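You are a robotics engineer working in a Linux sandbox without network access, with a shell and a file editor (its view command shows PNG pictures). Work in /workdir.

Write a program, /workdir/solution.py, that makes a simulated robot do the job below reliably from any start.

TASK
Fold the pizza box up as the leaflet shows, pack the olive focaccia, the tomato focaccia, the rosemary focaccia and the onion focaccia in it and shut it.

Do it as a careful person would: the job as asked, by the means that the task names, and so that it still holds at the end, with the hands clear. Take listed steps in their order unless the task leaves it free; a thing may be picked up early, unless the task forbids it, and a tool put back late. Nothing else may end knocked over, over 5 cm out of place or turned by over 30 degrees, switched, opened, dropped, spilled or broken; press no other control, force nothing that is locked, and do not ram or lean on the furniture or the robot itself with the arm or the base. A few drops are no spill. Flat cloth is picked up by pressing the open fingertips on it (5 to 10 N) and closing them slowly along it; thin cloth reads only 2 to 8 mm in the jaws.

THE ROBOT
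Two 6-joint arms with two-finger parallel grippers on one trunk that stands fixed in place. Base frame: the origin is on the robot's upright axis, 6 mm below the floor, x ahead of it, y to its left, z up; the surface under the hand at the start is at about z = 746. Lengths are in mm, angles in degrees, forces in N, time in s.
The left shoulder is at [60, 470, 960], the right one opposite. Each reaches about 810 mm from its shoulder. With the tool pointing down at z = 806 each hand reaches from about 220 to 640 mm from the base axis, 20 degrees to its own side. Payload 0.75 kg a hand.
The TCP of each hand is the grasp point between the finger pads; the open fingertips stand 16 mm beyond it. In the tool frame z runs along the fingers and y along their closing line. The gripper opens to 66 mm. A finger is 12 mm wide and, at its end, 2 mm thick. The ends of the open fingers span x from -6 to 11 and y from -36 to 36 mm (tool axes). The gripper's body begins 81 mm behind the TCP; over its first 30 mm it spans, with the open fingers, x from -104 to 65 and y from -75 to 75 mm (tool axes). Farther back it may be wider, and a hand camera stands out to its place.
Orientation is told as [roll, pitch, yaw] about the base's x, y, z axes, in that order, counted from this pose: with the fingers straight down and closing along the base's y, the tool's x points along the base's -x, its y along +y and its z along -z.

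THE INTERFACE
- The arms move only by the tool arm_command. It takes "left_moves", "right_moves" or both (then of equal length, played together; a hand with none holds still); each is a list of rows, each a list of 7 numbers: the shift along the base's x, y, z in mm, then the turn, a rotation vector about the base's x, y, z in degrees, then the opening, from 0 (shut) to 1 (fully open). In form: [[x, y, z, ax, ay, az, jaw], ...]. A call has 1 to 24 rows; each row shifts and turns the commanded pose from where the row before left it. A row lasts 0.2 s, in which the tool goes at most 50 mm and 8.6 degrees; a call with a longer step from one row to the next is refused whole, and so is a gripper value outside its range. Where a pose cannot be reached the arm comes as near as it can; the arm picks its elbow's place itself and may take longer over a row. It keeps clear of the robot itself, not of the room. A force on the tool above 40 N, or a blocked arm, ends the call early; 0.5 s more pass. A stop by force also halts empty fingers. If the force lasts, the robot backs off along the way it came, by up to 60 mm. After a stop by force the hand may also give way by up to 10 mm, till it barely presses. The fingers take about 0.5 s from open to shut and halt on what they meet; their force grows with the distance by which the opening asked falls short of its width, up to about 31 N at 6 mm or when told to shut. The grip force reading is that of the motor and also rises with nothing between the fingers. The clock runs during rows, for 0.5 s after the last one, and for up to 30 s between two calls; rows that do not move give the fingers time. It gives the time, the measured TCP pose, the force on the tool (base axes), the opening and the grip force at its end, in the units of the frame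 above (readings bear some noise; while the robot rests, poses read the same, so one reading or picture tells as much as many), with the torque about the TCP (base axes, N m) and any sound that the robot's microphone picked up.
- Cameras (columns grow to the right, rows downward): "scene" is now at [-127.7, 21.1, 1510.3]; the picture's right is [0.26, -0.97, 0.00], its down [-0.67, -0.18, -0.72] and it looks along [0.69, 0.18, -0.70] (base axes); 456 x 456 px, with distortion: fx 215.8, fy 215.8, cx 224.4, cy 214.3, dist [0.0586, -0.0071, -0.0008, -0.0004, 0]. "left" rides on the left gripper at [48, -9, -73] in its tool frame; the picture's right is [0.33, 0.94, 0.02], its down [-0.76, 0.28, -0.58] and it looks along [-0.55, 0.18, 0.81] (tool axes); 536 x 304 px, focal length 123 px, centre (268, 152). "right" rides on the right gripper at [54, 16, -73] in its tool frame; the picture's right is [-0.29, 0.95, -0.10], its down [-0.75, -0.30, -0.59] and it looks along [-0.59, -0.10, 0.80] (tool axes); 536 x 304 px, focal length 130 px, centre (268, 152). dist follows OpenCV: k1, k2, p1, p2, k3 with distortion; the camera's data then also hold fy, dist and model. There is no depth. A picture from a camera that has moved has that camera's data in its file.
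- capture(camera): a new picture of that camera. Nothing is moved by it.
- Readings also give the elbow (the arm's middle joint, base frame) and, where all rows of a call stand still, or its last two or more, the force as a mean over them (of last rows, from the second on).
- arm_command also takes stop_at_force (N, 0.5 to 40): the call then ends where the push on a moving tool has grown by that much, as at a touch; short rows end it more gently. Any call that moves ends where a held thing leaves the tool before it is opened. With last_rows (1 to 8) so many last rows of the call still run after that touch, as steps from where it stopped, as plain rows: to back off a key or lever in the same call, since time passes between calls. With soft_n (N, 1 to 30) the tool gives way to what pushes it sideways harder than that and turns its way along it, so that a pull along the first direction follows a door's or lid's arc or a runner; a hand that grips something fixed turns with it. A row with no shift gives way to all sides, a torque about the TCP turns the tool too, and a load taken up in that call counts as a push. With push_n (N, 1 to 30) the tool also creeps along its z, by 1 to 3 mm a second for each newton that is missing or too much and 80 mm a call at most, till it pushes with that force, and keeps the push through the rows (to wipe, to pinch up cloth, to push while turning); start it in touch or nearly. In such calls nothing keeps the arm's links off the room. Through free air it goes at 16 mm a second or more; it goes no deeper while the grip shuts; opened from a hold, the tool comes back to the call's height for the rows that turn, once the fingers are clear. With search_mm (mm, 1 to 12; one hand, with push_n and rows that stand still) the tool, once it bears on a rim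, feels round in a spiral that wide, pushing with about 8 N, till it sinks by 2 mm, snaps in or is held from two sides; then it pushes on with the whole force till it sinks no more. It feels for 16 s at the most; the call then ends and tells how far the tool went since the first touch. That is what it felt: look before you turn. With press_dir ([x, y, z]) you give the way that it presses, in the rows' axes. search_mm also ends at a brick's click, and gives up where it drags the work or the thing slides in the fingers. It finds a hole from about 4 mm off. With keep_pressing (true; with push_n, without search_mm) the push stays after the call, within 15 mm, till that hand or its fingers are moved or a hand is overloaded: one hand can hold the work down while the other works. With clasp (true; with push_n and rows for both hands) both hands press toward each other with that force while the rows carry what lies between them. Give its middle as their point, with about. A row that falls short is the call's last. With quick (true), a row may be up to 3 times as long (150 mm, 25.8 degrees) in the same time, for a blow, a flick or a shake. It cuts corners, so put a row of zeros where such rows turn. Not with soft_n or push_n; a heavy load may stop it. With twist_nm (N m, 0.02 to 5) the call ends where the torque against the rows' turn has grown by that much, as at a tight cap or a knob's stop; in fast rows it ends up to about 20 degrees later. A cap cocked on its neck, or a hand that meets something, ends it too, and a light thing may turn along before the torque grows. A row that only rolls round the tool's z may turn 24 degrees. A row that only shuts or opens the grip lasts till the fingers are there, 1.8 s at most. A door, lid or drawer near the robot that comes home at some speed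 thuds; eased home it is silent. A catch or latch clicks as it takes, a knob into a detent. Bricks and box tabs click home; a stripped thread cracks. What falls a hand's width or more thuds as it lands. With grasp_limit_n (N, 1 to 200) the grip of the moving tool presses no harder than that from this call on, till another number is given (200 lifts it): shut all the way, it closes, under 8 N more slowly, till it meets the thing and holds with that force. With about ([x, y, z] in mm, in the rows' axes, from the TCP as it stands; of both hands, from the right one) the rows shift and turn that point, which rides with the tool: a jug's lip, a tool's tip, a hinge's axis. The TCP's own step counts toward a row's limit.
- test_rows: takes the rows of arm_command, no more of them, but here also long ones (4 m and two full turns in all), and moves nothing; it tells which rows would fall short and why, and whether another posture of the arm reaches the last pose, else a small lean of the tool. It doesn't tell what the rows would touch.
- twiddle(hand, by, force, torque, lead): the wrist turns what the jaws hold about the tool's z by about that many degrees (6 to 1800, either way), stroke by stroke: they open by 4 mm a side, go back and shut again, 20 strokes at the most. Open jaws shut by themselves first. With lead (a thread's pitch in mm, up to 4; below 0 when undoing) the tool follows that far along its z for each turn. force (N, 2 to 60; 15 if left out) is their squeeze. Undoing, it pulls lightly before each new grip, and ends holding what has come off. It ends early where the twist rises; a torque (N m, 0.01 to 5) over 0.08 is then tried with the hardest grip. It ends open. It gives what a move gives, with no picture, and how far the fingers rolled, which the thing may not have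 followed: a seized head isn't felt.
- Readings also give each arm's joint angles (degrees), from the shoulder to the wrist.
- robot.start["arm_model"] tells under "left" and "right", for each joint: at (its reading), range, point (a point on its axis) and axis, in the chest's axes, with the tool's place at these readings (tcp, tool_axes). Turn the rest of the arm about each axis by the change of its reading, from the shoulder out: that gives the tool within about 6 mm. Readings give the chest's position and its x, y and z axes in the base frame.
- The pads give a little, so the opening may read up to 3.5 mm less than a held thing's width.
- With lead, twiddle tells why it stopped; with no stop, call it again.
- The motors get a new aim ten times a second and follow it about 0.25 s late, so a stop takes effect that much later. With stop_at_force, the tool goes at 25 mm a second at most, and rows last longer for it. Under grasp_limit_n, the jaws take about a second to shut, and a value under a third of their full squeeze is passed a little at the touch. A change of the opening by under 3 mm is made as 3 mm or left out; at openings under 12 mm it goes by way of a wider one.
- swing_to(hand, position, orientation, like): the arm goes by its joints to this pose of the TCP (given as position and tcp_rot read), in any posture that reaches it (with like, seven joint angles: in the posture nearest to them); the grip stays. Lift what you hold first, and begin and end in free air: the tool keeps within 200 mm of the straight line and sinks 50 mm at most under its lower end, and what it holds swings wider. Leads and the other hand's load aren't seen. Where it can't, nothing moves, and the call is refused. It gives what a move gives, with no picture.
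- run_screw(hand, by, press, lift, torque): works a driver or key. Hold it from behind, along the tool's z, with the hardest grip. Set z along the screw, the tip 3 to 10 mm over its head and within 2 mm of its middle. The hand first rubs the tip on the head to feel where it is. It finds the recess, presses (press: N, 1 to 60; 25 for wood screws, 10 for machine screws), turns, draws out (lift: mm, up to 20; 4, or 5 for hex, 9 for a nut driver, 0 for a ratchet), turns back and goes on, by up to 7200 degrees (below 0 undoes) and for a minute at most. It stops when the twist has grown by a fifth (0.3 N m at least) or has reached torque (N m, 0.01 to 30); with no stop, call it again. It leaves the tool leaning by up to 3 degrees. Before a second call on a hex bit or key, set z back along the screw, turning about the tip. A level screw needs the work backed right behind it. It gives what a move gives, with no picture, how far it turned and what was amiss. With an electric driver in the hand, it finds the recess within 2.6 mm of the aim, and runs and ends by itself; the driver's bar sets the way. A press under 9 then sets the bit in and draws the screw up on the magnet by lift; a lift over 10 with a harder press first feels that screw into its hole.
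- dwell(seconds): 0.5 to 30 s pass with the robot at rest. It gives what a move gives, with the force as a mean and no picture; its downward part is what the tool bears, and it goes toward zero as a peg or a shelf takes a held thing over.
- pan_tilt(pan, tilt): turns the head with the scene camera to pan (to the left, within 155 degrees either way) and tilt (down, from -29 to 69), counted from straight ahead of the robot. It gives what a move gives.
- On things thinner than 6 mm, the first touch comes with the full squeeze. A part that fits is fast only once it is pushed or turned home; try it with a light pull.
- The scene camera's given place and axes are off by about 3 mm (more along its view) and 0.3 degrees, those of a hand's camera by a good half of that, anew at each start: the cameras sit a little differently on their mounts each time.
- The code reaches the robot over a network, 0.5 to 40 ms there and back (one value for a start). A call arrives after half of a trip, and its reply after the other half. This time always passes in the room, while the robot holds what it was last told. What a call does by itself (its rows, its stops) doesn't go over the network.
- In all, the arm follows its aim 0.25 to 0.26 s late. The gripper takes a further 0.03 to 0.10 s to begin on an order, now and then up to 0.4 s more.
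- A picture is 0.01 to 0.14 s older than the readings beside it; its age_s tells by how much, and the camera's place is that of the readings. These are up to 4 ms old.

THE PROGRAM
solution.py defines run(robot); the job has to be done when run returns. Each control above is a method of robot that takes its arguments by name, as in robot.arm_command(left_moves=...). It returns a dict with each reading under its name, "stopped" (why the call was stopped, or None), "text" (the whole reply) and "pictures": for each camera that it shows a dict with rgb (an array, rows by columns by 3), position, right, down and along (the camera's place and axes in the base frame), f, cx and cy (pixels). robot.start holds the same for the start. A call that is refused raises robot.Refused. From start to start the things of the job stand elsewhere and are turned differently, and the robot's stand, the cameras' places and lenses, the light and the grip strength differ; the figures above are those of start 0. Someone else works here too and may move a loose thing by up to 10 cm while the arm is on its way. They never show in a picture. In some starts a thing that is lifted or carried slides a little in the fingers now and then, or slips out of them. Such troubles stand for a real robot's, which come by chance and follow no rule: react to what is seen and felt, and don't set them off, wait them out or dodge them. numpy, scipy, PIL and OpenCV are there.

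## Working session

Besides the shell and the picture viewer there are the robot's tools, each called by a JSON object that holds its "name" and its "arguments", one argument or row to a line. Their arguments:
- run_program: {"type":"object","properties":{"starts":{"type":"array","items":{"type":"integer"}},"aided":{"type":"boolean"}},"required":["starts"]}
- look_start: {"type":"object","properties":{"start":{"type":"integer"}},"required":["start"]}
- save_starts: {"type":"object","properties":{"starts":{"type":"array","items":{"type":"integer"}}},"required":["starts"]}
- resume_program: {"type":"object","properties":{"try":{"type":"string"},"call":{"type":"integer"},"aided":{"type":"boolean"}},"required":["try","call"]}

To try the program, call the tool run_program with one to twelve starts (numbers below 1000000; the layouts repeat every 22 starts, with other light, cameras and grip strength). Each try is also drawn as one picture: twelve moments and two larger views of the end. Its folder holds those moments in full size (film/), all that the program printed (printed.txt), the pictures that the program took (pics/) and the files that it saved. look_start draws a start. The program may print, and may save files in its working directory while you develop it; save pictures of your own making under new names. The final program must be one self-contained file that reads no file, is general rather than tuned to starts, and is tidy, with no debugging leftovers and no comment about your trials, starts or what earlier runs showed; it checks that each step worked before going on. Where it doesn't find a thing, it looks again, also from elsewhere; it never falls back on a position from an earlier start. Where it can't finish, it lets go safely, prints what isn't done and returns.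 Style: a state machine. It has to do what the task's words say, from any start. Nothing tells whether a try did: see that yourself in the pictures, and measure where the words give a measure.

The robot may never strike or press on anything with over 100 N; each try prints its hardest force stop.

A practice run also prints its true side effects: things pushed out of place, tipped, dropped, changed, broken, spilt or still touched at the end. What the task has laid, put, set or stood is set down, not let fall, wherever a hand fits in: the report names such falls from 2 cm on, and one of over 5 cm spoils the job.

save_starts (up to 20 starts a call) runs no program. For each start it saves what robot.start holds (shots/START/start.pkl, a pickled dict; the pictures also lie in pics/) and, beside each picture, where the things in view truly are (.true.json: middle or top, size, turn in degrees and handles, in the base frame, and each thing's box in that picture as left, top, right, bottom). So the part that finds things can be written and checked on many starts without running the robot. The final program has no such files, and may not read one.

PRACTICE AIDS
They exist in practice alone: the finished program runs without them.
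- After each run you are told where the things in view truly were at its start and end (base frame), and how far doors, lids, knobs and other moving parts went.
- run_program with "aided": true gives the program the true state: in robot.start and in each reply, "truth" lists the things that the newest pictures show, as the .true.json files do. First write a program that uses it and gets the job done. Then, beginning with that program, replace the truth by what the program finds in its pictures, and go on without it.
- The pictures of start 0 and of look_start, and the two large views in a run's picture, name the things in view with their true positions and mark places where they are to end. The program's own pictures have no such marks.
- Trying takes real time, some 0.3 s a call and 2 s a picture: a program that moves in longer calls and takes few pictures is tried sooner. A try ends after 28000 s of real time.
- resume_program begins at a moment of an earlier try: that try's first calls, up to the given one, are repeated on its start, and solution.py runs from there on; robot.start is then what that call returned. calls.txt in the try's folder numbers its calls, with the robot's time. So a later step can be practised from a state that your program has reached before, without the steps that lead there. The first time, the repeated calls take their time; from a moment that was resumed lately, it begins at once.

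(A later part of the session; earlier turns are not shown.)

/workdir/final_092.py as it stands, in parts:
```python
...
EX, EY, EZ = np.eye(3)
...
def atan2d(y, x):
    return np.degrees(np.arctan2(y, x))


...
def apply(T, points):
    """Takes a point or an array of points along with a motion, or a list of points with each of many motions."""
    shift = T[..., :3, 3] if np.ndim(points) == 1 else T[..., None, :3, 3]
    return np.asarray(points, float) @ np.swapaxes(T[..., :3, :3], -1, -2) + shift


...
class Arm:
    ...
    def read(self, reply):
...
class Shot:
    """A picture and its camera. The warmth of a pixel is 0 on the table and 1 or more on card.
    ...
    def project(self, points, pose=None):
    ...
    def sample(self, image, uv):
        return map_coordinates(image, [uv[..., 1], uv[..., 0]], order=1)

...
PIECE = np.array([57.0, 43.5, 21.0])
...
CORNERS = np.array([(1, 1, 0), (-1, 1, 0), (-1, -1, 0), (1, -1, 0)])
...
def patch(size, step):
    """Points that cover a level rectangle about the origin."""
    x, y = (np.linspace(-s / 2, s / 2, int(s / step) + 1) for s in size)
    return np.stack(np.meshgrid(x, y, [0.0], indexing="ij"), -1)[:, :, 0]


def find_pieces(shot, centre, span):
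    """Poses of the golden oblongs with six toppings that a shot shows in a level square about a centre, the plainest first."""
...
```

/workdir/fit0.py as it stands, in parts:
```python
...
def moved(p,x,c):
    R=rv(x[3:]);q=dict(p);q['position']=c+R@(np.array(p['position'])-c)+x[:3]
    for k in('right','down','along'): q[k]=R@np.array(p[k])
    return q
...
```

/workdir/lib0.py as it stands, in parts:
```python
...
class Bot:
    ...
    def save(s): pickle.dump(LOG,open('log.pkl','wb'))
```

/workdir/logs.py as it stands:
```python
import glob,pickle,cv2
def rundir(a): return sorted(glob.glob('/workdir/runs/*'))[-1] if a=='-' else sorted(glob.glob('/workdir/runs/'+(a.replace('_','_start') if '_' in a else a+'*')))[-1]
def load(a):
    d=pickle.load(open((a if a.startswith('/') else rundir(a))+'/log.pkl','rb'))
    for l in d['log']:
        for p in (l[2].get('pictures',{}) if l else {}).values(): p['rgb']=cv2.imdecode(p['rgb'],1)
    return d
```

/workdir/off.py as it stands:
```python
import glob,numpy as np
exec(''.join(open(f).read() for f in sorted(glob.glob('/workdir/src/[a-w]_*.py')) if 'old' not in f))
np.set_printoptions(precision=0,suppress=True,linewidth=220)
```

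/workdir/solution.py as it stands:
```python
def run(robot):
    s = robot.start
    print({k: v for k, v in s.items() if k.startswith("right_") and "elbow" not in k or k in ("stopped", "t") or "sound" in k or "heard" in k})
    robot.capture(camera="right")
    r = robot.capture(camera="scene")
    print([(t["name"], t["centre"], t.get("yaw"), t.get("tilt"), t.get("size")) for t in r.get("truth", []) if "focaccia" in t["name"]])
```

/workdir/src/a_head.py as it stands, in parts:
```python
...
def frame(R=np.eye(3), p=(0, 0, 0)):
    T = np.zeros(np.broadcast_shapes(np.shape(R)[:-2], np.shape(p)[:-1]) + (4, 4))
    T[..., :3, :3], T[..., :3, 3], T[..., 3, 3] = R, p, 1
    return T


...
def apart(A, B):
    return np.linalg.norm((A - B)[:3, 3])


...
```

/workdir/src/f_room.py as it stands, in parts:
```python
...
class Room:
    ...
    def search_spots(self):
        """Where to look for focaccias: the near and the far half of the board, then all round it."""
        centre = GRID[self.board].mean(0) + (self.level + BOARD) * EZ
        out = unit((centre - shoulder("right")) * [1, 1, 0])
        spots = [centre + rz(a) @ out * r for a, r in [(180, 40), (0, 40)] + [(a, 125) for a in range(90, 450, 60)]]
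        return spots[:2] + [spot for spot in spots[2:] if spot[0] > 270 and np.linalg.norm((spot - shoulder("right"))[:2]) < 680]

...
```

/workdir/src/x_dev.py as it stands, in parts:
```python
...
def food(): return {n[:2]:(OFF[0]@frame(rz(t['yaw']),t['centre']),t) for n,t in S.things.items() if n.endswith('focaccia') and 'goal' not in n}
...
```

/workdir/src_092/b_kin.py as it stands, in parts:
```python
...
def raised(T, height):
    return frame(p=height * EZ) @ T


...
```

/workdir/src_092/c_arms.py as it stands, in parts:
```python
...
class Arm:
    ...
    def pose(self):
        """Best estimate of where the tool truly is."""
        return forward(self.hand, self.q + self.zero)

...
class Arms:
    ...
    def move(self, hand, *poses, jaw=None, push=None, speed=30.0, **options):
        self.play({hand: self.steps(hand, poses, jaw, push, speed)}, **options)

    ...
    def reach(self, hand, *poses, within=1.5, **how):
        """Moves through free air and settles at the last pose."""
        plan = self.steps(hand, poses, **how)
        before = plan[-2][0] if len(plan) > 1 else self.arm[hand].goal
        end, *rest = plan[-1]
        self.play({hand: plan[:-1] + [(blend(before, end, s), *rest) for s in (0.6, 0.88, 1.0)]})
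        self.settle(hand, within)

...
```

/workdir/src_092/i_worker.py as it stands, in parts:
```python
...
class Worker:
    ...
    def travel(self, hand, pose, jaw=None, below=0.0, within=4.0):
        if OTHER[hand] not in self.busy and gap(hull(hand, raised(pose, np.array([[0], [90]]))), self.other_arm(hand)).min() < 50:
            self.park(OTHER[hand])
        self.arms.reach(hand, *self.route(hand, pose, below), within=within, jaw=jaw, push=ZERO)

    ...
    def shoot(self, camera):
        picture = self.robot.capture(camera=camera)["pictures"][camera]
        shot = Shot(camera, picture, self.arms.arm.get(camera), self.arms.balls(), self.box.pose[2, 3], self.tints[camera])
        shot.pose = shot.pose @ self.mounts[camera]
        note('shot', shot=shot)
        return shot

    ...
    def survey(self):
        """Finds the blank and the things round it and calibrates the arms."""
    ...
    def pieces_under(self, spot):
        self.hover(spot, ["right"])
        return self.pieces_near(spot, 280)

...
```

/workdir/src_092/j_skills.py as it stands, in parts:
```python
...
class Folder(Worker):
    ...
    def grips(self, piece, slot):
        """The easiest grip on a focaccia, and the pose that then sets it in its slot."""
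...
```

View /workdir/pics/m.png

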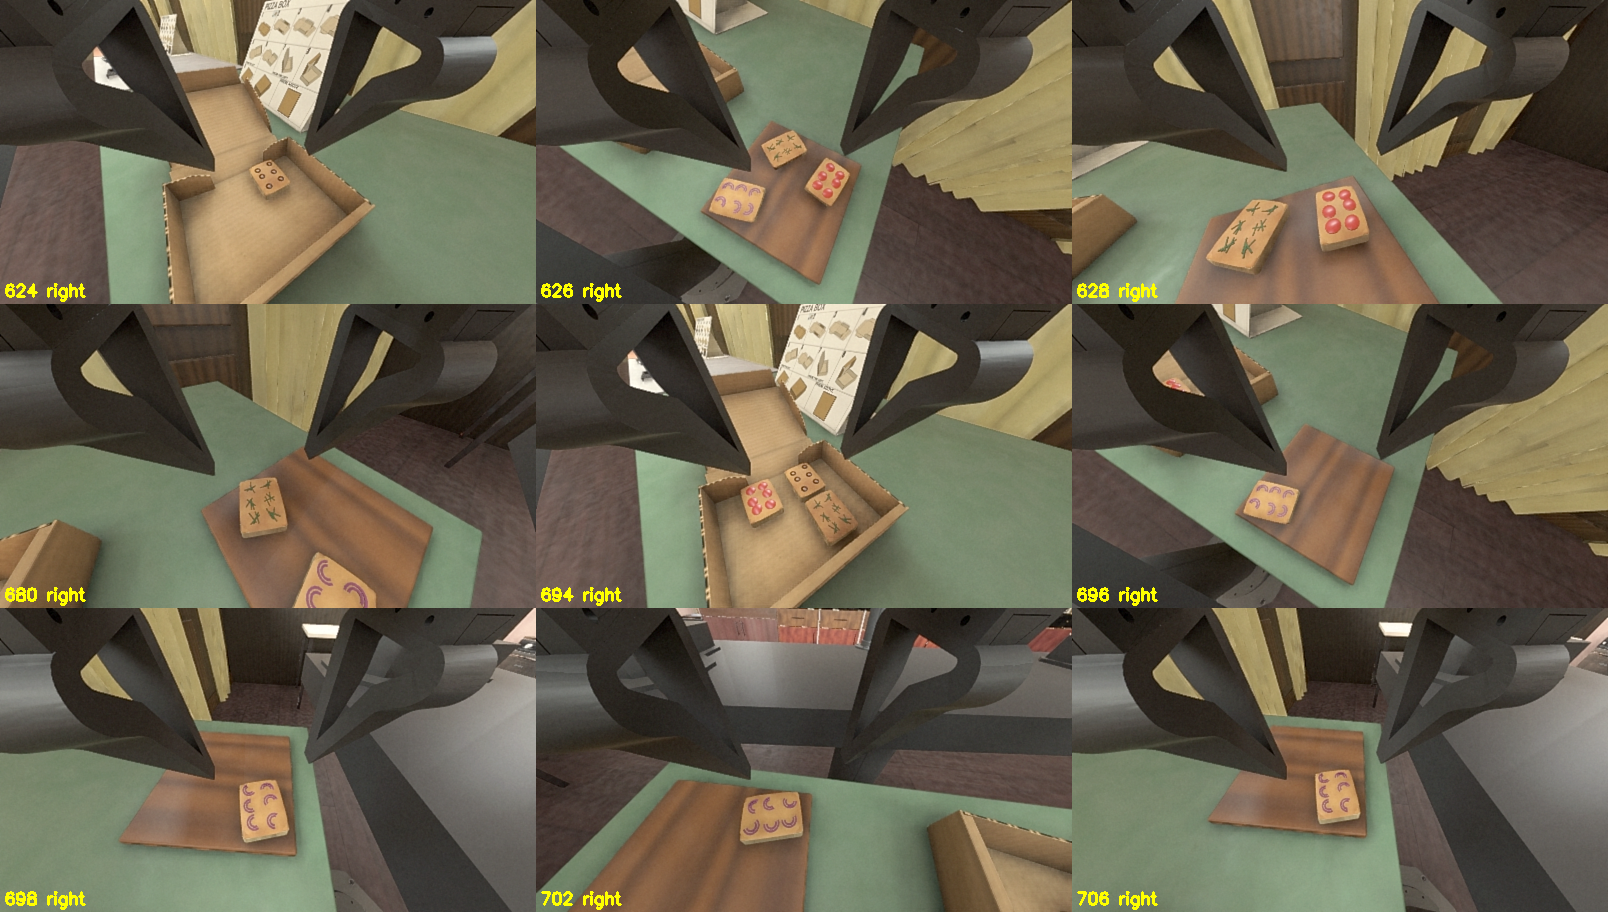

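```bash
cd /workdir; cat mkfood.py fe.py fv.py; cat runs/092_start114/pics/698_right.json; cat sim.py | head -20; nproc
```

```text
"""collects right-camera shots that look down on food"""
import logs,glob,pickle,numpy as np,sys,os
out=[]
for d in sorted(glob.glob('/workdir/runs/*')):
    if int(os.path.basename(d)[:3])<81 or not os.path.exists(d+'/log.pkl'): continue
    L=logs.load(d);looks={n for l in L['looks'] for n in l['n']}
    first=min(looks) if looks else 0
    for n,s in L['shots'].items():
        e=L['log'][n-1]
        if e is None or n in looks or n<first-8 or e[1].get('camera')!='right' or not s['food']: continue
        if n<first and n!=max(m for m in L['shots'] if m<first): continue
        lk=[l for l in L['looks'] if l['n'][0]<n and l['true']]
        out.append(dict(run=os.path.basename(d),n=n,pic=e[2]['pictures']['right'],pose=s['pose'],level=s['level'],food={k:v[0] for k,v in s['food'].items()},size={k:v[1]['size'] for k,v in s['food'].items()},box=lk[-1]['true'] if lk else None))
pickle.dump(out,open('/workdir/food.pkl','wb'))
import collections;print(collections.Counter(o['run'] for o in out))
from fv import *
np.set_printoptions(precision=3,suppress=True,linewidth=200)
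def evaluate(find,verbose=0):
    tp=[];fp=[];err=[];miss=[]
    for i,o in enumerate(D):
        s=shot_of(o);c=aim(o)
        if o['box'] and np.abs(apply(inverse(o['box'][0]),c)[:2]).max()<130: c[2]=o['level']+12
        else: c[2]=o['level']+21
        found=find(s,c,300);used=set()
        for k,f in o['food'].items():
            cor=s.project(apply(f,patch((62,48),8))+10*EZ);r=f[:3,3]-s.pose[:3,3]
            vis=s.inside(cor).all() and s.sample(s.red,cor).mean()>0 and (s.sample(cv2.blur(s.rgb[...,0],(7,7)),cor)>60).all() and np.abs(f[:2,3]-c[:2]).max()<115 and abs(f[2,3]-c[2])<6 and np.hypot(*r[:2])<-r[2]*1.1
            m=[j for j,(sc,p) in enumerate(found) if np.linalg.norm(p[:2,3]-f[:2,3])<(12 if vis else 35)];used|=set(m)
            if vis and m:
                sc,p=found[m[0]];E=inverse(f)@p;tp.append((sc,i,k));err.append((E[0,3],E[1,3],wrap(atan2d(E[1,0],E[0,0]),180),*(p[:2,3]-f[:2,3]),i))
            elif vis: miss.append((i,k))
        fp+=[(sc,i) for j,(sc,p) in enumerate(found) if j not in used]
    err=np.array(err);r=lambda l:[(round(float(a[0]),3),*a[1:]) for a in l]
    print('n',len(tp),'miss',miss,'\n tp',r(sorted(tp)[:6]),'\n fp',r(sorted(fp)[::-1][:6]),'\n err',np.percentile(np.abs(err[:,:3]),[50,90,100],axis=0).T.round(1).tolist(),[int(e[5]) for e in err if abs(e[2])>7])
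    return err
if __name__=='__main__': evaluate(find_pieces)
def show(find,idx):
    ims=[]
    for i in idx:
        o=D[i];s=shot_of(o);c=aim(o)
        c[2]=o['level']+(12 if o['box'] and np.abs(apply(inverse(o['box'][0]),c)[:2]).max()<130 else 21)
        uv=s.project(patch((300,300),1)+c+10*EZ);top=np.stack([s.sample(ch,uv) for ch in cv2.split(s.rgb)],-1).astype('uint8').copy()
        px=lambda P:np.int32((P[...,1::-1]-c[1::-1]+150)*16)
        for sc,p in find(s,c,300)[:5]:
            cv2.polylines(top,[px(apply(p,np.array([(1,1,0),(1,-1,0),(-1,-1,0),(-1,1,0)])*PIECE/2))],1,(0,255,255),1,shift=4);cv2.putText(top,f'{sc:.3f}',tuple(int(v) for v in px(p[:3,3])//16-[20,30]),0,.4,(255,255,255))
        for f in o['food'].values(): cv2.circle(top,tuple(int(v) for v in px(f[:3,3])//16),2,(0,0,255),-1)
        cv2.putText(top,str(i),(3,12),0,.45,(255,255,0));ims.append(top)
    ims+=[ims[0]*0]*(-len(ims)%5)
    Image.fromarray(np.vstack([np.hstack(ims[i:i+5]) for i in range(0,len(ims),5)])).save('/workdir/pics/m.png')
import glob,pickle,sys
exec(''.join(open(f).read() for f in sorted(glob.glob('/workdir/src/[a-h]_*.py'))))
from PIL import Image
D=pickle.load(open('/workdir/food.pkl','rb'))
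def shot_of(o):
    s=Shot('right',o['pic'],None,np.zeros((0,4)),o['level'],[]);s.pose=o['pose'];return s
def aim(o):
    s=shot_of(o);r=s.pose[:3,:3]@np.array([0,-.62,.78]);return s.pose[:3,3]+r*(o['level']+21-s.pose[2,3])/r[2]
if __name__=='__main__':
    ims=[]
    for i in eval('np.r_[%s]'%sys.argv[1]):
        o=D[i];im=o['pic']['rgb'][:170,150:400].copy()
        im=cv2.resize(im,None,fx=1.25,fy=1.25,interpolation=cv2.INTER_CUBIC)
        cv2.putText(im,f"{i} {o['run'][9:]} #{o['n']}",(3,12),0,.45,(255,255,0),1);ims.append(im)
    ims+=[ims[0]*0]*(-len(ims)%5)
    Image.fromarray(np.vstack([np.hstack(ims[i:i+5]) for i in range(0,len(ims),5)])).save('/workdir/pics/m.png')
{"position": [285.4, -148.9, 921.1], "right": [0.9993, 0.0304, -0.0213], "down": [0.0366, -0.7209, 0.6921], "along": [0.0056, -0.6924, -0.7215], "f": 143.6, "cx": 268.0, "cy": 152.0, "age_s": 0.025}"""kinematic dry run of the whole job: sim.py [-v] layouts"""
import pickle,sys,time
exec(open('/workdir/off.py').read())
ROOMS=pickle.load(open('/workdir/rooms.pkl','rb'));from cam import start
def note(*a,**k): pass
def measure(b,*a): return b,1
class Rob:
    Refused=ZeroDivisionError
class FA(Arms):
    def play(s,plans,**o):
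        n=max(map(len,plans.values()));H={}
        for h in SIDE:
            a=s.arm[h];p=plans.get(h,[(a.goal,a.jaw,a.push)]);p=p+p[-1:]*(n-len(p));T=np.array([x[0] for x in p]);H[h]=hull(h,T,p[-1][1])
            if h in plans:
                q=joints_for(h,T);w=np.linalg.norm(wrist(h,T),axis=1);x,y,z,r=np.moveaxis(H[h][:,:-6],-1,0);sx,sy,sz=shoulder(h)
                body=(np.minimum(np.maximum(x-BODY_FRONT,z-BODY_TOP),np.maximum(np.hypot(x-sx,y-sy)-68,z-sz-55))-r).min()
                m=np.minimum(q-JOINT_RANGE[:,0],JOINT_RANGE[:,1]-q).min(0);k=h[0].upper()
                s.rec(k+f'q{m.argmin()+1}',m.min(),5);s.rec(k+'far',602-w.max(),14);s.rec(k+'near',w.min()-145,15);s.rec(k+'body',body,8);s.rec(k+'room',s.J.room.gap(H[h][:,14:] if s.J.number==13 else H[h]).min(),6)
                s.rec(k+'jump',-np.abs(np.diff([a.q,*q],axis=0)).max(),-35);s.rec(k+'box',gap(H[h][:,14:],s.J.box.balls()).min() if s.J.number not in(4,9,10,11,12,14) and not s.shifting or not s.J.busy else 99,0)
                a.goal,a.jaw,a.push=p[-1];a.q=a.aim=a.ordered=a.q_before=q[-1];a.width=max(a.jaw*66,40 if s.J.number==13 else 8)
2
```

```bash
cd /workdir; cp final_092.py solution.py; cat > f114.py <<'E'
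import glob,json,sys
exec(''.join(open(f).read() for f in sorted(glob.glob('/workdir/src/[a-h]_*.py'))))
from PIL import Image
np.set_printoptions(precision=2,suppress=True,linewidth=200)
ims=[]
for n in (696,698,702,706):
    p=json.load(open(f'runs/092_start114/pics/{n}_right.json'));p['rgb']=np.array(Image.open(f'runs/092_start114/pics/{n}_right.png').convert('RGB'))
    s=Shot('right',p,None,np.zeros((0,4)),746,[]);c=np.array([286,-219,766.])
    F=find_pieces(s,c,140);print(n,[(f[:2,3],atan2d(f[1,0],f[0,0])) for f in F])
    uv=s.project(patch((140,140),.5)+c+10*EZ);top=np.stack([s.sample(ch,uv) for ch in cv2.split(s.rgb)],-1).astype('uint8').copy()
    g=s.sample(np.sqrt(s.rgb)@[1,0,-1],uv)/s.exposure
    px=lambda P:np.int32((P[...,1::-1]-c[1::-1]+70)*32)
    for f in F: cv2.polylines(top,[px(apply(f,CORNERS*PIECE/2))],1,(0,255,255),1,shift=4)
    ims.append(np.vstack([top,np.uint8(np.clip(g*400+40,0,255))[...,None].repeat(3,2)]))
Image.fromarray(np.hstack(ims)).save('pics/m.png')
E
python3 f114.py
```

```text
696 [(array([ 285.51, -226.74]), np.float64(-75.0))]
698 [(array([ 277.52, -196.21]), np.float64(18.0)), (array([ 277.22, -241.83]), np.float64(-85.5))]
702 [(array([ 290.04, -207.  ]), np.float64(-73.50000000000001))]
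706 [(array([ 278.  , -194.96]), np.float64(19.5))]
```

View /workdir/pics/m.png

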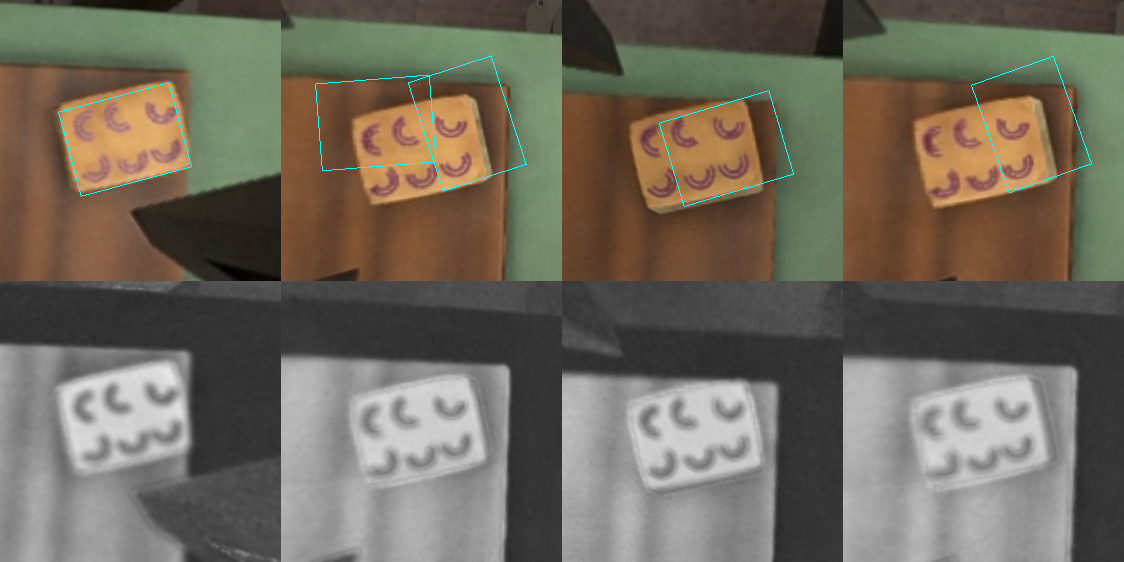

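```bash
cd /workdir; cat mk.sh; ./mk.sh <<'E'

def trial():
    QUIET[0]=1
    J.survey()
    rng=np.random.default_rng(int(J.box.pose[0,3]*100))
    for spot in J.room.search_spots()[1:3]: J.pieces_under(spot)
    for k,n in enumerate(list(food())):
        F=food()[n][0]
        P=F@frame(rz(rng.normal(0,4)),[*rng.normal(0,2,2),0])
        grip=J.grips(P,SLOTS[k])[0];moved=[]
        J.travel('right',raised(grip,85),1);J.shoot('right');moved.append(apart(F,food()[n][0]))
        A.reach('right',raised(grip,34),jaw=.92,speed=12);J.shoot('right');moved.append(apart(F,food()[n][0]))
        if max(moved)>5: print(n,np.round(moved))
        A.move('right',raised(grip,85))
E
```

```text
#!/bin/bash
cd /workdir; cat src/[a-x]_*.py - > solution.py; python3 -m py_compile solution.py
```

{"name": "run_program", "arguments": {
  "starts": [220,111,222,223,114,225,226,227,228,229,230],
  "aided": true
}}

```text
start 220: the program ran to its end; ended at 161 s after 78 calls; force stops 0; side effects: none; picture: runs/100_start220/film.png
truly, at the start (base frame, mm): pizza box middle [386.0, 265.0, 748.0], turned -14.0 degrees; olive focaccia middle [342.0, -114.0, 770.0], turned -11.0 degrees; pizza box inside top [387.0, 267.0, 749.0], turned -14.0 degrees; tomato focaccia middle [394.0, -64.0, 770.0], turned 48.0 degrees; rosemary focaccia middle [465.0, -84.0, 770.0], turned -84.0 degrees; onion focaccia middle [404.0, -181.0, 770.0], turned -129.0 degrees; pizza box wall top middle [354.0, 136.0, 748.0], turned to -0.0 degrees (shut 90.0, open 0.0); pizza box front wall middle [361.0, 163.0, 748.0], turned to -0.0 degrees (shut 90.0, open 0.0); pizza box inner wall middle [348.0, 110.0, 748.0], turned to -0.0 degrees (shut 90.0, open 0.0); pizza box left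 front ear middle [239.0, 191.0, 748.0], turned to -0.0 degrees (shut 90.0, open 0.0); pizza box left side middle [264.0, 295.0, 748.0], turned to 0.0 degrees (shut 90.0, open 0.0); pizza box right front ear middle [483.0, 131.0, 748.0], turned to -0.0 degrees (shut 90.0, open 0.0); serving board middle [404.0, -99.0, 753.0], turned 144.0 degrees; pizza box right side middle [508.0, 235.0, 748.0], turned to 0.0 degrees (shut 90.0, open 0.0); pizza box back wall middle [412.0, 368.0, 748.0], turned to -0.0 degrees (shut 90.0, open 0.0); pizza box left back ear middle [290.0, 397.0, 748.0], turned to 0.0 degrees (shut 90.0, open 0.0)
truly, at the end (base frame, mm): pizza box middle [386.0, 265.0, 748.0], turned -14.0 degrees; olive focaccia middle [342.0, -114.0, 770.0], turned -11.0 degrees; pizza box inside top [387.0, 267.0, 749.0], turned -14.0 degrees; tomato focaccia middle [394.0, -64.0, 770.0], turned 48.0 degrees; rosemary focaccia middle [465.0, -84.0, 770.0], turned -84.0 degrees; onion focaccia middle [404.0, -181.0, 770.0], turned -129.0 degrees; serving board middle [404.0, -99.0, 753.0], turned 144.0 degrees; pizza box left back ear middle [290.0, 397.0, 748.0], turned to 0.0 degrees (shut 90.0, open 0.0); pizza box left lid wing middle [324.0, 496.0, 748.0], turned to 0.0 degrees (shut 90.0, open 0.0); pizza box back wall middle [412.0, 368.0, 748.0], turned to -0.0 degrees (shut 90.0, open 0.0); pizza box left side middle [264.0, 295.0, 748.0], turned to 0.0 degrees (shut 90.0, open 0.0); pizza box lid middle [436.0, 466.0, 748.0], turned to 0.0 degrees (shut 90.0, open 0.0); pizza box left front ear middle [239.0, 191.0, 748.0], turned to -0.0 degrees (shut 90.0, open 0.0); pizza box lid flap middle [458.0, 559.0, 748.0], turned to 0.0 degrees (shut 90.0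, open 0.0); pizza box right back ear middle [533.0, 337.0, 748.0], turned to 0.0 degrees (shut 90.0, open 0.0); pizza box inner wall middle [348.0, 110.0, 748.0], turned to -0.0 degrees (shut 90.0, open 0.0)
truly, parts that move: pizza box wall top turns from 90 (shut) to 0 (open) degrees: -0 at the start, -0 to -0 on the way, -0 at the end; pizza box front wall turns from 90 (shut) to 0 (open) degrees: -0 at the start, -0 to -0 on the way, -0 at the end; pizza box inner wall turns from 90 (shut) to 0 (open) degrees: -0 at the start, -0 to -0 on the way, -0 at the end; pizza box left front ear turns from 90 (shut) to 0 (open) degrees: -0 at the start, -0 to -0 on the way, -0 at the end; pizza box left side turns from 90 (shut) to 0 (open) degrees: 0 at the start, 0 to 0 on the way, 0 at the end; pizza box right front ear turns from 90 (shut) to 0 (open) degrees: -0 at the start, -0 to -0 on the way, -0 at the end; pizza box right side turns from 90 (shut) to 0 (open) degrees: 0 at the start, 0 to 0 on the way, 0 at the end; pizza box back wall turns from 90 (shut) to 0 (open) degrees: -0 at the start, -0 to -0 on the way, -0 at the end
#49 CAL off[7 -3 1] L[0 0 0 -0 -3 1] R[1 0 -1 -4 0 0] 0.49
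['#49 CAL off[7 -3 1] L[0 0 0 -0 -3 1] R[1 0 -1 -4 0 0] 0.49']

start 111: the program ran to its end; ended at 169 s after 76 calls; force stops 0; side effects: none; picture: runs/100_start111/film.png
truly, at the start (base frame, mm): pizza box middle [329.0, 178.0, 740.0], turned -3.0 degrees; olive focaccia middle [541.0, -69.0, 762.0], turned 117.0 degrees; pizza box inside top [329.0, 180.0, 742.0], turned -3.0 degrees; tomato focaccia middle [457.0, -201.0, 762.0], turned 95.0 degrees; rosemary focaccia middle [576.0, -173.0, 762.0], turned 74.0 degrees; onion focaccia middle [447.0, -108.0, 762.0], turned -21.0 degrees; serving board middle [504.0, -144.0, 745.0], turned -65.0 degrees; pizza box inner wall middle [320.0, 19.0, 740.0], turned to -0.0 degrees (shut 90.0, open 0.0); pizza box wall top middle [321.0, 45.0, 740.0], turned to -0.0 degrees (shut 90.0, open 0.0); pizza box right front ear middle [448.0, 64.0, 740.0], turned to -0.0 degrees (shut 90.0, open 0.0); pizza box front wall middle [323.0, 73.0, 740.0], turned to -0.0 degrees (shut 90.0, open 0.0); pizza box left front ear middle [197.0, 78.0, 740.0], turned to -0.0 degrees (shut 90.0, open 0.0); pizza box left side middle [203.0, 185.0, 740.0], turned to 0.0 degrees (shut 90.0, open 0.0); pizza box back wall middle [334.0, 284.0, 740.0], turned to -0.0 degrees (shut 90.0, open 0.0); pizza box left back ear middle [209.0, 290.0, 740.0], turned to 0.0 degrees (shut 90.0, open 0.0); pizza box right side middle [454.0, 171.0, 740.0], turned to 0.0 degrees (shut 90.0, open 0.0)
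truly, at the end (base frame, mm): pizza box middle [329.0, 178.0, 740.0], turned -3.0 degrees; olive focaccia middle [541.0, -69.0, 762.0], turned 117.0 degrees; pizza box inside top [329.0, 180.0, 742.0], turned -3.0 degrees; tomato focaccia middle [457.0, -201.0, 762.0], turned 95.0 degrees; rosemary focaccia middle [576.0, -173.0, 762.0], turned 74.0 degrees; onion focaccia middle [447.0, -108.0, 762.0], turned -21.0 degrees; serving board middle [504.0, -144.0, 745.0], turned -65.0 degrees; pizza box inner wall middle [320.0, 19.0, 740.0], turned to -0.0 degrees (shut 90.0, open 0.0); pizza box right front ear middle [448.0, 64.0, 740.0], turned to -0.0 degrees (shut 90.0, open 0.0); pizza box wall top middle [321.0, 45.0, 740.0], turned to -0.0 degrees (shut 90.0, open 0.0); pizza box lid middle [340.0, 384.0, 740.0], turned to 0.0 degrees (shut 90.0, open 0.0); pizza box left lid wing middle [225.0, 394.0, 740.0], turned to 0.0 degrees (shut 90.0, open 0.0); pizza box lid flap middle [345.0, 480.0, 740.0], turned to 0.0 degrees (shut 90.0, open 0.0); pizza box front wall middle [323.0, 73.0, 740.0], turned to -0.0 degrees (shut 90.0, open 0.0); pizza box back wall middle [334.0, 284.0, 740.0], turned to -0.0 degrees (shut 90.0, open 0.0); pizza box right lid wing middle [456.0, 381.0, 740.0], turned to 0.0 degrees (shut 90.0, open 0.0)
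truly, parts that move: pizza box inner wall turns from 90 (shut) to 0 (open) degrees: -0 at the start, -0 to -0 on the way, -0 at the end; pizza box wall top turns from 90 (shut) to 0 (open) degrees: -0 at the start, -0 to -0 on the way, -0 at the end; pizza box right front ear turns from 90 (shut) to 0 (open) degrees: -0 at the start, -0 to -0 on the way, -0 at the end; pizza box front wall turns from 90 (shut) to 0 (open) degrees: -0 at the start, -0 to -0 on the way, -0 at the end; pizza box left front ear turns from 90 (shut) to 0 (open) degrees: -0 at the start, -0 to -0 on the way, -0 at the end; pizza box left side turns from 90 (shut) to 0 (open) degrees: 0 at the start, 0 to 0 on the way, 0 at the end; pizza box back wall turns from 90 (shut) to 0 (open) degrees: -0 at the start, -0 to -0 on the way, -0 at the end; pizza box left back ear turns from 90 (shut) to 0 (open) degrees: 0 at the start, 0 to 0 on the way, 0 at the end
#47 CAL off[0 2 1] L[0 0 -0 -2 0 -2] R[1 -0 0 -1 -1 -0] 0.49
['#47 CAL off[0 2 1] L[0 0 -0 -2 0 -2] R[1 -0 0 -1 -1 -0] 0.49']

start 222: the program ran to its end; ended at 168 s after 77 calls; force stops 0; side effects: none; picture: runs/100_start222/film.png
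truly, at the start (base frame, mm): pizza box middle [349.0, 39.0, 732.0], turned -9.0 degrees; olive focaccia middle [582.0, -261.0, 754.0], turned 118.0 degrees; pizza box inside top [349.0, 41.0, 734.0], turned -9.0 degrees; tomato focaccia middle [548.0, -138.0, 754.0], turned -117.0 degrees; rosemary focaccia middle [505.0, -203.0, 754.0], turned -36.0 degrees; onion focaccia middle [615.0, -192.0, 754.0], turned 158.0 degrees; pizza box back wall middle [365.0, 144.0, 732.0], turned to -0.0 degrees (shut 90.0, open 0.0); pizza box left back ear middle [241.0, 162.0, 732.0], turned to 0.0 degrees (shut 90.0, open 0.0); pizza box left side middle [225.0, 58.0, 732.0], turned to 0.0 degrees (shut 90.0, open 0.0); pizza box right back ear middle [489.0, 124.0, 732.0], turned to 0.0 degrees (shut 90.0, open 0.0); pizza box right side middle [473.0, 20.0, 732.0], turned to 0.0 degrees (shut 90.0, open 0.0); pizza box lid middle [380.0, 243.0, 732.0], turned to 0.0 degrees (shut 90.0, open 0.0); pizza box front wall middle [333.0, -66.0, 732.0], turned to -0.0 degrees (shut 90.0, open 0.0); pizza box left lid wing middle [267.0, 263.0, 732.0], turned to 0.0 degrees (shut 90.0, open 0.0); pizza box wall top middle [329.0, -93.0, 732.0], turned to -0.0 degrees (shut 90.0, open 0.0); pizza box inner wall middle [325.0, -119.0, 732.0], turned to -0.0 degrees (shut 90.0, open 0.0)
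truly, at the end (base frame, mm): pizza box middle [349.0, 39.0, 732.0], turned -9.0 degrees; olive focaccia middle [582.0, -261.0, 754.0], turned 118.0 degrees; pizza box inside top [349.0, 41.0, 734.0], turned -9.0 degrees; tomato focaccia middle [548.0, -138.0, 754.0], turned -117.0 degrees; rosemary focaccia middle [505.0, -203.0, 754.0], turned -36.0 degrees; onion focaccia middle [615.0, -192.0, 754.0], turned 158.0 degrees; serving board middle [566.0, -195.0, 737.0], turned -31.0 degrees; pizza box right front ear middle [457.0, -86.0, 732.0], turned to -0.0 degrees (shut 90.0, open 0.0); pizza box lid flap middle [395.0, 338.0, 732.0], turned to 0.0 degrees (shut 90.0, open 0.0); pizza box right side middle [473.0, 20.0, 732.0], turned to 0.0 degrees (shut 90.0, open 0.0); pizza box left lid wing middle [267.0, 263.0, 732.0], turned to 0.0 degrees (shut 90.0, open 0.0); pizza box lid middle [380.0, 243.0, 732.0], turned to 0.0 degrees (shut 90.0, open 0.0); pizza box inner wall middle [325.0, -119.0, 732.0], turned to -0.0 degrees (shut 90.0, open 0.0); pizza box wall top middle [329.0, -93.0, 732.0], turned to -0.0 degrees (shut 90.0, open 0.0); pizza box front wall middle [333.0, -66.0, 732.0], turned to -0.0 degrees (shut 90.0, open 0.0); pizza box left back ear middle [241.0, 162.0, 732.0], turned to 0.0 degrees (shut 90.0, open 0.0)
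truly, parts that move: pizza box back wall turns from 90 (shut) to 0 (open) degrees: -0 at the start, -0 to -0 on the way, -0 at the end; pizza box left back ear turns from 90 (shut) to 0 (open) degrees: 0 at the start, 0 to 0 on the way, 0 at the end; pizza box left side turns from 90 (shut) to 0 (open) degrees: 0 at the start, 0 to 0 on the way, 0 at the end; pizza box right back ear turns from 90 (shut) to 0 (open) degrees: 0 at the start, 0 to 0 on the way, 0 at the end; pizza box right side turns from 90 (shut) to 0 (open) degrees: 0 at the start, 0 to 0 on the way, 0 at the end; pizza box lid turns from 90 (shut) to 0 (open) degrees: 0 at the start, 0 to 0 on the way, 0 at the end; pizza box front wall turns from 90 (shut) to 0 (open) degrees: -0 at the start, -0 to -0 on the way, -0 at the end; pizza box left lid wing turns from 90 (shut) to 0 (open) degrees: 0 at the start, 0 to 0 on the way, 0 at the end
#48 CAL off[6 2 2] L[0 0 -0 -2 -1 -5] R[1 0 -1 -1 -2 -0] 0.50
['#48 CAL off[6 2 2] L[0 0 -0 -2 -1 -5] R[1 0 -1 -1 -2 -0] 0.50']

start 223: the program ran to its end; ended at 166 s after 78 calls; force stops 0; side effects: none; picture: runs/100_start223/film.png
truly, at the start (base frame, mm): pizza box middle [389.0, 183.0, 736.0], turned 8.0 degrees; olive focaccia middle [522.0, -178.0, 756.0], turned 122.0 degrees; pizza box inside top [389.0, 185.0, 738.0], turned 8.0 degrees; tomato focaccia middle [595.0, -137.0, 756.0], turned 152.0 degrees; rosemary focaccia middle [455.0, -140.0, 756.0], turned -134.0 degrees; onion focaccia middle [523.0, -84.0, 756.0], turned 88.0 degrees; pizza box front wall middle [404.0, 79.0, 736.0], turned to -0.0 degrees (shut 90.0, open 0.0); pizza box back wall middle [374.0, 288.0, 736.0], turned to -0.0 degrees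 (shut 90.0, open 0.0); pizza box left side middle [264.0, 165.0, 736.0], turned to 0.0 degrees (shut 90.0, open 0.0); pizza box wall top middle [408.0, 52.0, 736.0], turned to -0.0 degrees (shut 90.0, open 0.0); pizza box right side middle [513.0, 201.0, 736.0], turned to 0.0 degrees (shut 90.0, open 0.0); pizza box inner wall middle [412.0, 25.0, 736.0], turned to -0.0 degrees (shut 90.0, open 0.0); pizza box left front ear middle [280.0, 59.0, 736.0], turned to -0.0 degrees (shut 90.0, open 0.0); pizza box left back ear middle [250.0, 270.0, 736.0], turned to 0.0 degrees (shut 90.0, open 0.0); pizza box right front ear middle [528.0, 95.0, 736.0], turned to -0.0 degrees (shut 90.0, open 0.0); pizza box right back ear middle [498.0, 306.0, 736.0], turned to 0.0 degrees (shut 90.0, open 0.0)
truly, at the end (base frame, mm): pizza box middle [389.0, 183.0, 736.0], turned 8.0 degrees; olive focaccia middle [522.0, -178.0, 756.0], turned 122.0 degrees; pizza box inside top [389.0, 185.0, 738.0], turned 8.0 degrees; tomato focaccia middle [595.0, -137.0, 756.0], turned 152.0 degrees; rosemary focaccia middle [455.0, -140.0, 756.0], turned -134.0 degrees; onion focaccia middle [523.0, -84.0, 756.0], turned 88.0 degrees; serving board middle [517.0, -133.0, 741.0], turned -134.0 degrees; pizza box inner wall middle [412.0, 25.0, 736.0], turned to -0.0 degrees (shut 90.0, open 0.0); pizza box wall top middle [408.0, 52.0, 736.0], turned to -0.0 degrees (shut 90.0, open 0.0); pizza box right front ear middle [528.0, 95.0, 736.0], turned to -0.0 degrees (shut 90.0, open 0.0); pizza box lid middle [359.0, 388.0, 736.0], turned to 0.0 degrees (shut 90.0, open 0.0); pizza box left lid wing middle [244.0, 374.0, 736.0], turned to 0.0 degrees (shut 90.0, open 0.0); pizza box front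 wall middle [404.0, 79.0, 736.0], turned to -0.0 degrees (shut 90.0, open 0.0); pizza box lid flap middle [345.0, 483.0, 736.0], turned to 0.0 degrees (shut 90.0, open 0.0); pizza box back wall middle [374.0, 288.0, 736.0], turned to -0.0 degrees (shut 90.0, open 0.0); pizza box left back ear middle [250.0, 270.0, 736.0], turned to 0.0 degrees (shut 90.0, open 0.0)
truly, parts that move: pizza box front wall turns from 90 (shut) to 0 (open) degrees: -0 at the start, -0 to -0 on the way, -0 at the end; pizza box back wall turns from 90 (shut) to 0 (open) degrees: -0 at the start, -0 to -0 on the way, -0 at the end; pizza box left side turns from 90 (shut) to 0 (open) degrees: 0 at the start, 0 to 0 on the way, 0 at the end; pizza box wall top turns from 90 (shut) to 0 (open) degrees: -0 at the start, -0 to -0 on the way, -0 at the end; pizza box right side turns from 90 (shut) to 0 (open) degrees: 0 at the start, 0 to 0 on the way, 0 at the end; pizza box inner wall turns from 90 (shut) to 0 (open) degrees: -0 at the start, -0 to -0 on the way, -0 at the end; pizza box left front ear turns from 90 (shut) to 0 (open) degrees: -0 at the start, -0 to -0 on the way, -0 at the end; pizza box left back ear turns from 90 (shut) to 0 (open) degrees: 0 at the start, 0 to 0 on the way, 0 at the end
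#47 CAL off[-2 1 2] L[1 0 -0 -2 1 -2] R[1 0 0 -3 -2 -5] 0.51
['#47 CAL off[-2 1 2] L[1 0 -0 -2 1 -2] R[1 0 0 -3 -2 -5] 0.51']

start 114: the program ran to its end; ended at 156 s after 72 calls; force stops 0; side effects: none; picture: runs/100_start114/film.png
truly, at the start (base frame, mm): pizza box middle [447.0, 168.0, 746.0], turned -11.0 degrees; olive focaccia middle [276.0, -319.0, 766.0], turned 147.0 degrees; pizza box inside top [448.0, 169.0, 747.0], turned -11.0 degrees; tomato focaccia middle [362.0, -325.0, 766.0], turned 167.0 degrees; rosemary focaccia middle [384.0, -241.0, 766.0], turned 145.0 degrees; onion focaccia middle [286.0, -219.0, 766.0], turned 100.0 degrees; serving board middle [335.0, -274.0, 750.0], turned -4.0 degrees; pizza box inner wall middle [416.0, 11.0, 746.0], turned to -0.0 degrees (shut 90.0, open 0.0); pizza box wall top middle [421.0, 37.0, 746.0], turned to -0.0 degrees (shut 90.0, open 0.0); pizza box left front ear middle [303.0, 87.0, 746.0], turned to -0.0 degrees (shut 90.0, open 0.0); pizza box front wall middle [426.0, 64.0, 746.0], turned to -0.0 degrees (shut 90.0, open 0.0); pizza box left side middle [324.0, 193.0, 746.0], turned to 0.0 degrees (shut 90.0, open 0.0); pizza box right front ear middle [549.0, 37.0, 746.0], turned to -0.0 degrees (shut 90.0, open 0.0); pizza box right side middle [571.0, 143.0, 746.0], turned to 0.0 degrees (shut 90.0, open 0.0); pizza box left back ear middle [345.0, 296.0, 746.0], turned to 0.0 degrees (shut 90.0, open 0.0); pizza box back wall middle [468.0, 271.0, 746.0], turned to -0.0 degrees (shut 90.0, open 0.0)
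truly, at the end (base frame, mm): pizza box middle [447.0, 168.0, 746.0], turned -11.0 degrees; olive focaccia middle [276.0, -319.0, 766.0], turned 147.0 degrees; pizza box inside top [448.0, 169.0, 747.0], turned -11.0 degrees; tomato focaccia middle [362.0, -325.0, 766.0], turned 167.0 degrees; rosemary focaccia middle [384.0, -241.0, 766.0], turned 145.0 degrees; onion focaccia middle [286.0, -219.0, 766.0], turned 100.0 degrees; serving board middle [335.0, -274.0, 750.0], turned -4.0 degrees; pizza box left lid wing middle [376.0, 396.0, 746.0], turned to 0.0 degrees (shut 90.0, open 0.0); pizza box left back ear middle [345.0, 296.0, 746.0], turned to 0.0 degrees (shut 90.0, open 0.0); pizza box lid middle [488.0, 370.0, 746.0], turned to 0.0 degrees (shut 90.0, open 0.0); pizza box inner wall middle [416.0, 11.0, 746.0], turned to -0.0 degrees (shut 90.0, open 0.0); pizza box back wall middle [468.0, 271.0, 746.0], turned to -0.0 degrees (shut 90.0, open 0.0); pizza box lid flap middle [507.0, 464.0, 746.0], turned to 0.0 degrees (shut 90.0, open 0.0); pizza box left side middle [324.0, 193.0, 746.0], turned to 0.0 degrees (shut 90.0, open 0.0); pizza box wall top middle [421.0, 37.0, 746.0], turned to -0.0 degrees (shut 90.0, open 0.0); pizza box left front ear middle [303.0, 87.0, 746.0], turned to -0.0 degrees (shut 90.0, open 0.0)
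truly, parts that move: pizza box inner wall turns from 90 (shut) to 0 (open) degrees: -0 at the start, -0 to -0 on the way, -0 at the end; pizza box wall top turns from 90 (shut) to 0 (open) degrees: -0 at the start, -0 to -0 on the way, -0 at the end; pizza box left front ear turns from 90 (shut) to 0 (open) degrees: -0 at the start, -0 to -0 on the way, -0 at the end; pizza box front wall turns from 90 (shut) to 0 (open) degrees: -0 at the start, -0 to -0 on the way, -0 at the end; pizza box left side turns from 90 (shut) to 0 (open) degrees: 0 at the start, 0 to 0 on the way, 0 at the end; pizza box right front ear turns from 90 (shut) to 0 (open) degrees: -0 at the start, -0 to -0 on the way, -0 at the end; pizza box right side turns from 90 (shut) to 0 (open) degrees: 0 at the start, 0 to 0 on the way, 0 at the end; pizza box left back ear turns from 90 (shut) to 0 (open) degrees: 0 at the start, 0 to 0 on the way, 0 at the end
#46 CAL off[-1 2 0] L[0 0 0 -2 0 -2] R[-0 -0 0 1 -1 1] 0.47
['#46 CAL off[-1 2 0] L[0 0 0 -2 0 -2] R[-0 -0 0 1 -1 1] 0.47']

start 225: the program ran to its end; ended at 167 s after 83 calls; force stops 0; side effects: none; picture: runs/100_start225/film.png
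truly, at the start (base frame, mm): pizza box middle [437.0, 228.0, 746.0], turned 15.0 degrees; olive focaccia middle [385.0, -192.0, 766.0], turned -72.0 degrees; pizza box inside top [437.0, 229.0, 747.0], turned 15.0 degrees; tomato focaccia middle [499.0, -148.0, 766.0], turned 164.0 degrees; rosemary focaccia middle [416.0, -117.0, 766.0], turned 152.0 degrees; onion focaccia middle [472.0, -242.0, 766.0], turned 10.0 degrees; pizza box left side middle [316.0, 195.0, 746.0], turned to 0.0 degrees (shut 90.0, open 0.0); pizza box left front ear middle [344.0, 91.0, 746.0], turned to -0.0 degrees (shut 90.0, open 0.0); serving board middle [444.0, -172.0, 750.0], turned -125.0 degrees; pizza box front wall middle [465.0, 126.0, 746.0], turned to -0.0 degrees (shut 90.0, open 0.0); pizza box left back ear middle [288.0, 296.0, 746.0], turned to 0.0 degrees (shut 90.0, open 0.0); pizza box wall top middle [472.0, 99.0, 746.0], turned to -0.0 degrees (shut 90.0, open 0.0); pizza box inner wall middle [479.0, 73.0, 746.0], turned to -0.0 degrees (shut 90.0, open 0.0); pizza box back wall middle [409.0, 330.0, 746.0], turned to -0.0 degrees (shut 90.0, open 0.0); pizza box left lid wing middle [271.0, 399.0, 746.0], turned to 0.0 degrees (shut 90.0, open 0.0); pizza box right side middle [558.0, 261.0, 746.0], turned to 0.0 degrees (shut 90.0, open 0.0)
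truly, at the end (base frame, mm): pizza box middle [437.0, 228.0, 746.0], turned 15.0 degrees; olive focaccia middle [385.0, -192.0, 766.0], turned -72.0 degrees; pizza box inside top [437.0, 229.0, 747.0], turned 15.0 degrees; tomato focaccia middle [499.0, -148.0, 766.0], turned 164.0 degrees; rosemary focaccia middle [416.0, -117.0, 766.0], turned 152.0 degrees; onion focaccia middle [472.0, -242.0, 766.0], turned 10.0 degrees; serving board middle [444.0, -172.0, 750.0], turned -125.0 degrees; pizza box left lid wing middle [271.0, 399.0, 746.0], turned to 0.0 degrees (shut 90.0, open 0.0); pizza box lid middle [383.0, 427.0, 746.0], turned to 0.0 degrees (shut 90.0, open 0.0); pizza box left back ear middle [288.0, 296.0, 746.0], turned to 0.0 degrees (shut 90.0, open 0.0); pizza box back wall middle [409.0, 330.0, 746.0], turned to -0.0 degrees (shut 90.0, open 0.0); pizza box lid flap middle [357.0, 519.0, 746.0], turned to 0.0 degrees (shut 90.0, open 0.0); pizza box right lid wing middle [493.0, 460.0, 746.0], turned to 0.0 degrees (shut 90.0, open 0.0); pizza box left side middle [316.0, 195.0, 746.0], turned to 0.0 degrees (shut 90.0, open 0.0); pizza box right back ear middle [530.0, 362.0, 746.0], turned to 0.0 degrees (shut 90.0, open 0.0); pizza box inner wall middle [479.0, 73.0, 746.0], turned to -0.0 degrees (shut 90.0, open 0.0)
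truly, parts that move: pizza box left side turns from 90 (shut) to 0 (open) degrees: 0 at the start, 0 to 0 on the way, 0 at the end; pizza box left front ear turns from 90 (shut) to 0 (open) degrees: -0 at the start, -0 to -0 on the way, -0 at the end; pizza box front wall turns from 90 (shut) to 0 (open) degrees: -0 at the start, -0 to -0 on the way, -0 at the end; pizza box left back ear turns from 90 (shut) to 0 (open) degrees: 0 at the start, 0 to 0 on the way, 0 at the end; pizza box wall top turns from 90 (shut) to 0 (open) degrees: -0 at the start, -0 to -0 on the way, -0 at the end; pizza box inner wall turns from 90 (shut) to 0 (open) degrees: -0 at the start, -0 to -0 on the way, -0 at the end; pizza box back wall turns from 90 (shut) to 0 (open) degrees: -0 at the start, -0 to -0 on the way, -0 at the end; pizza box left lid wing turns from 90 (shut) to 0 (open) degrees: 0 at the start, 0 to 0 on the way, 0 at the end
#48 CAL off[-0 4 -0] L[-0 -0 0 -1 0 -3] R[0 0 -0 0 -1 -2] 0.31
['#48 CAL off[-0 4 -0] L[-0 -0 0 -1 0 -3] R[0 0 -0 0 -1 -2] 0.31']

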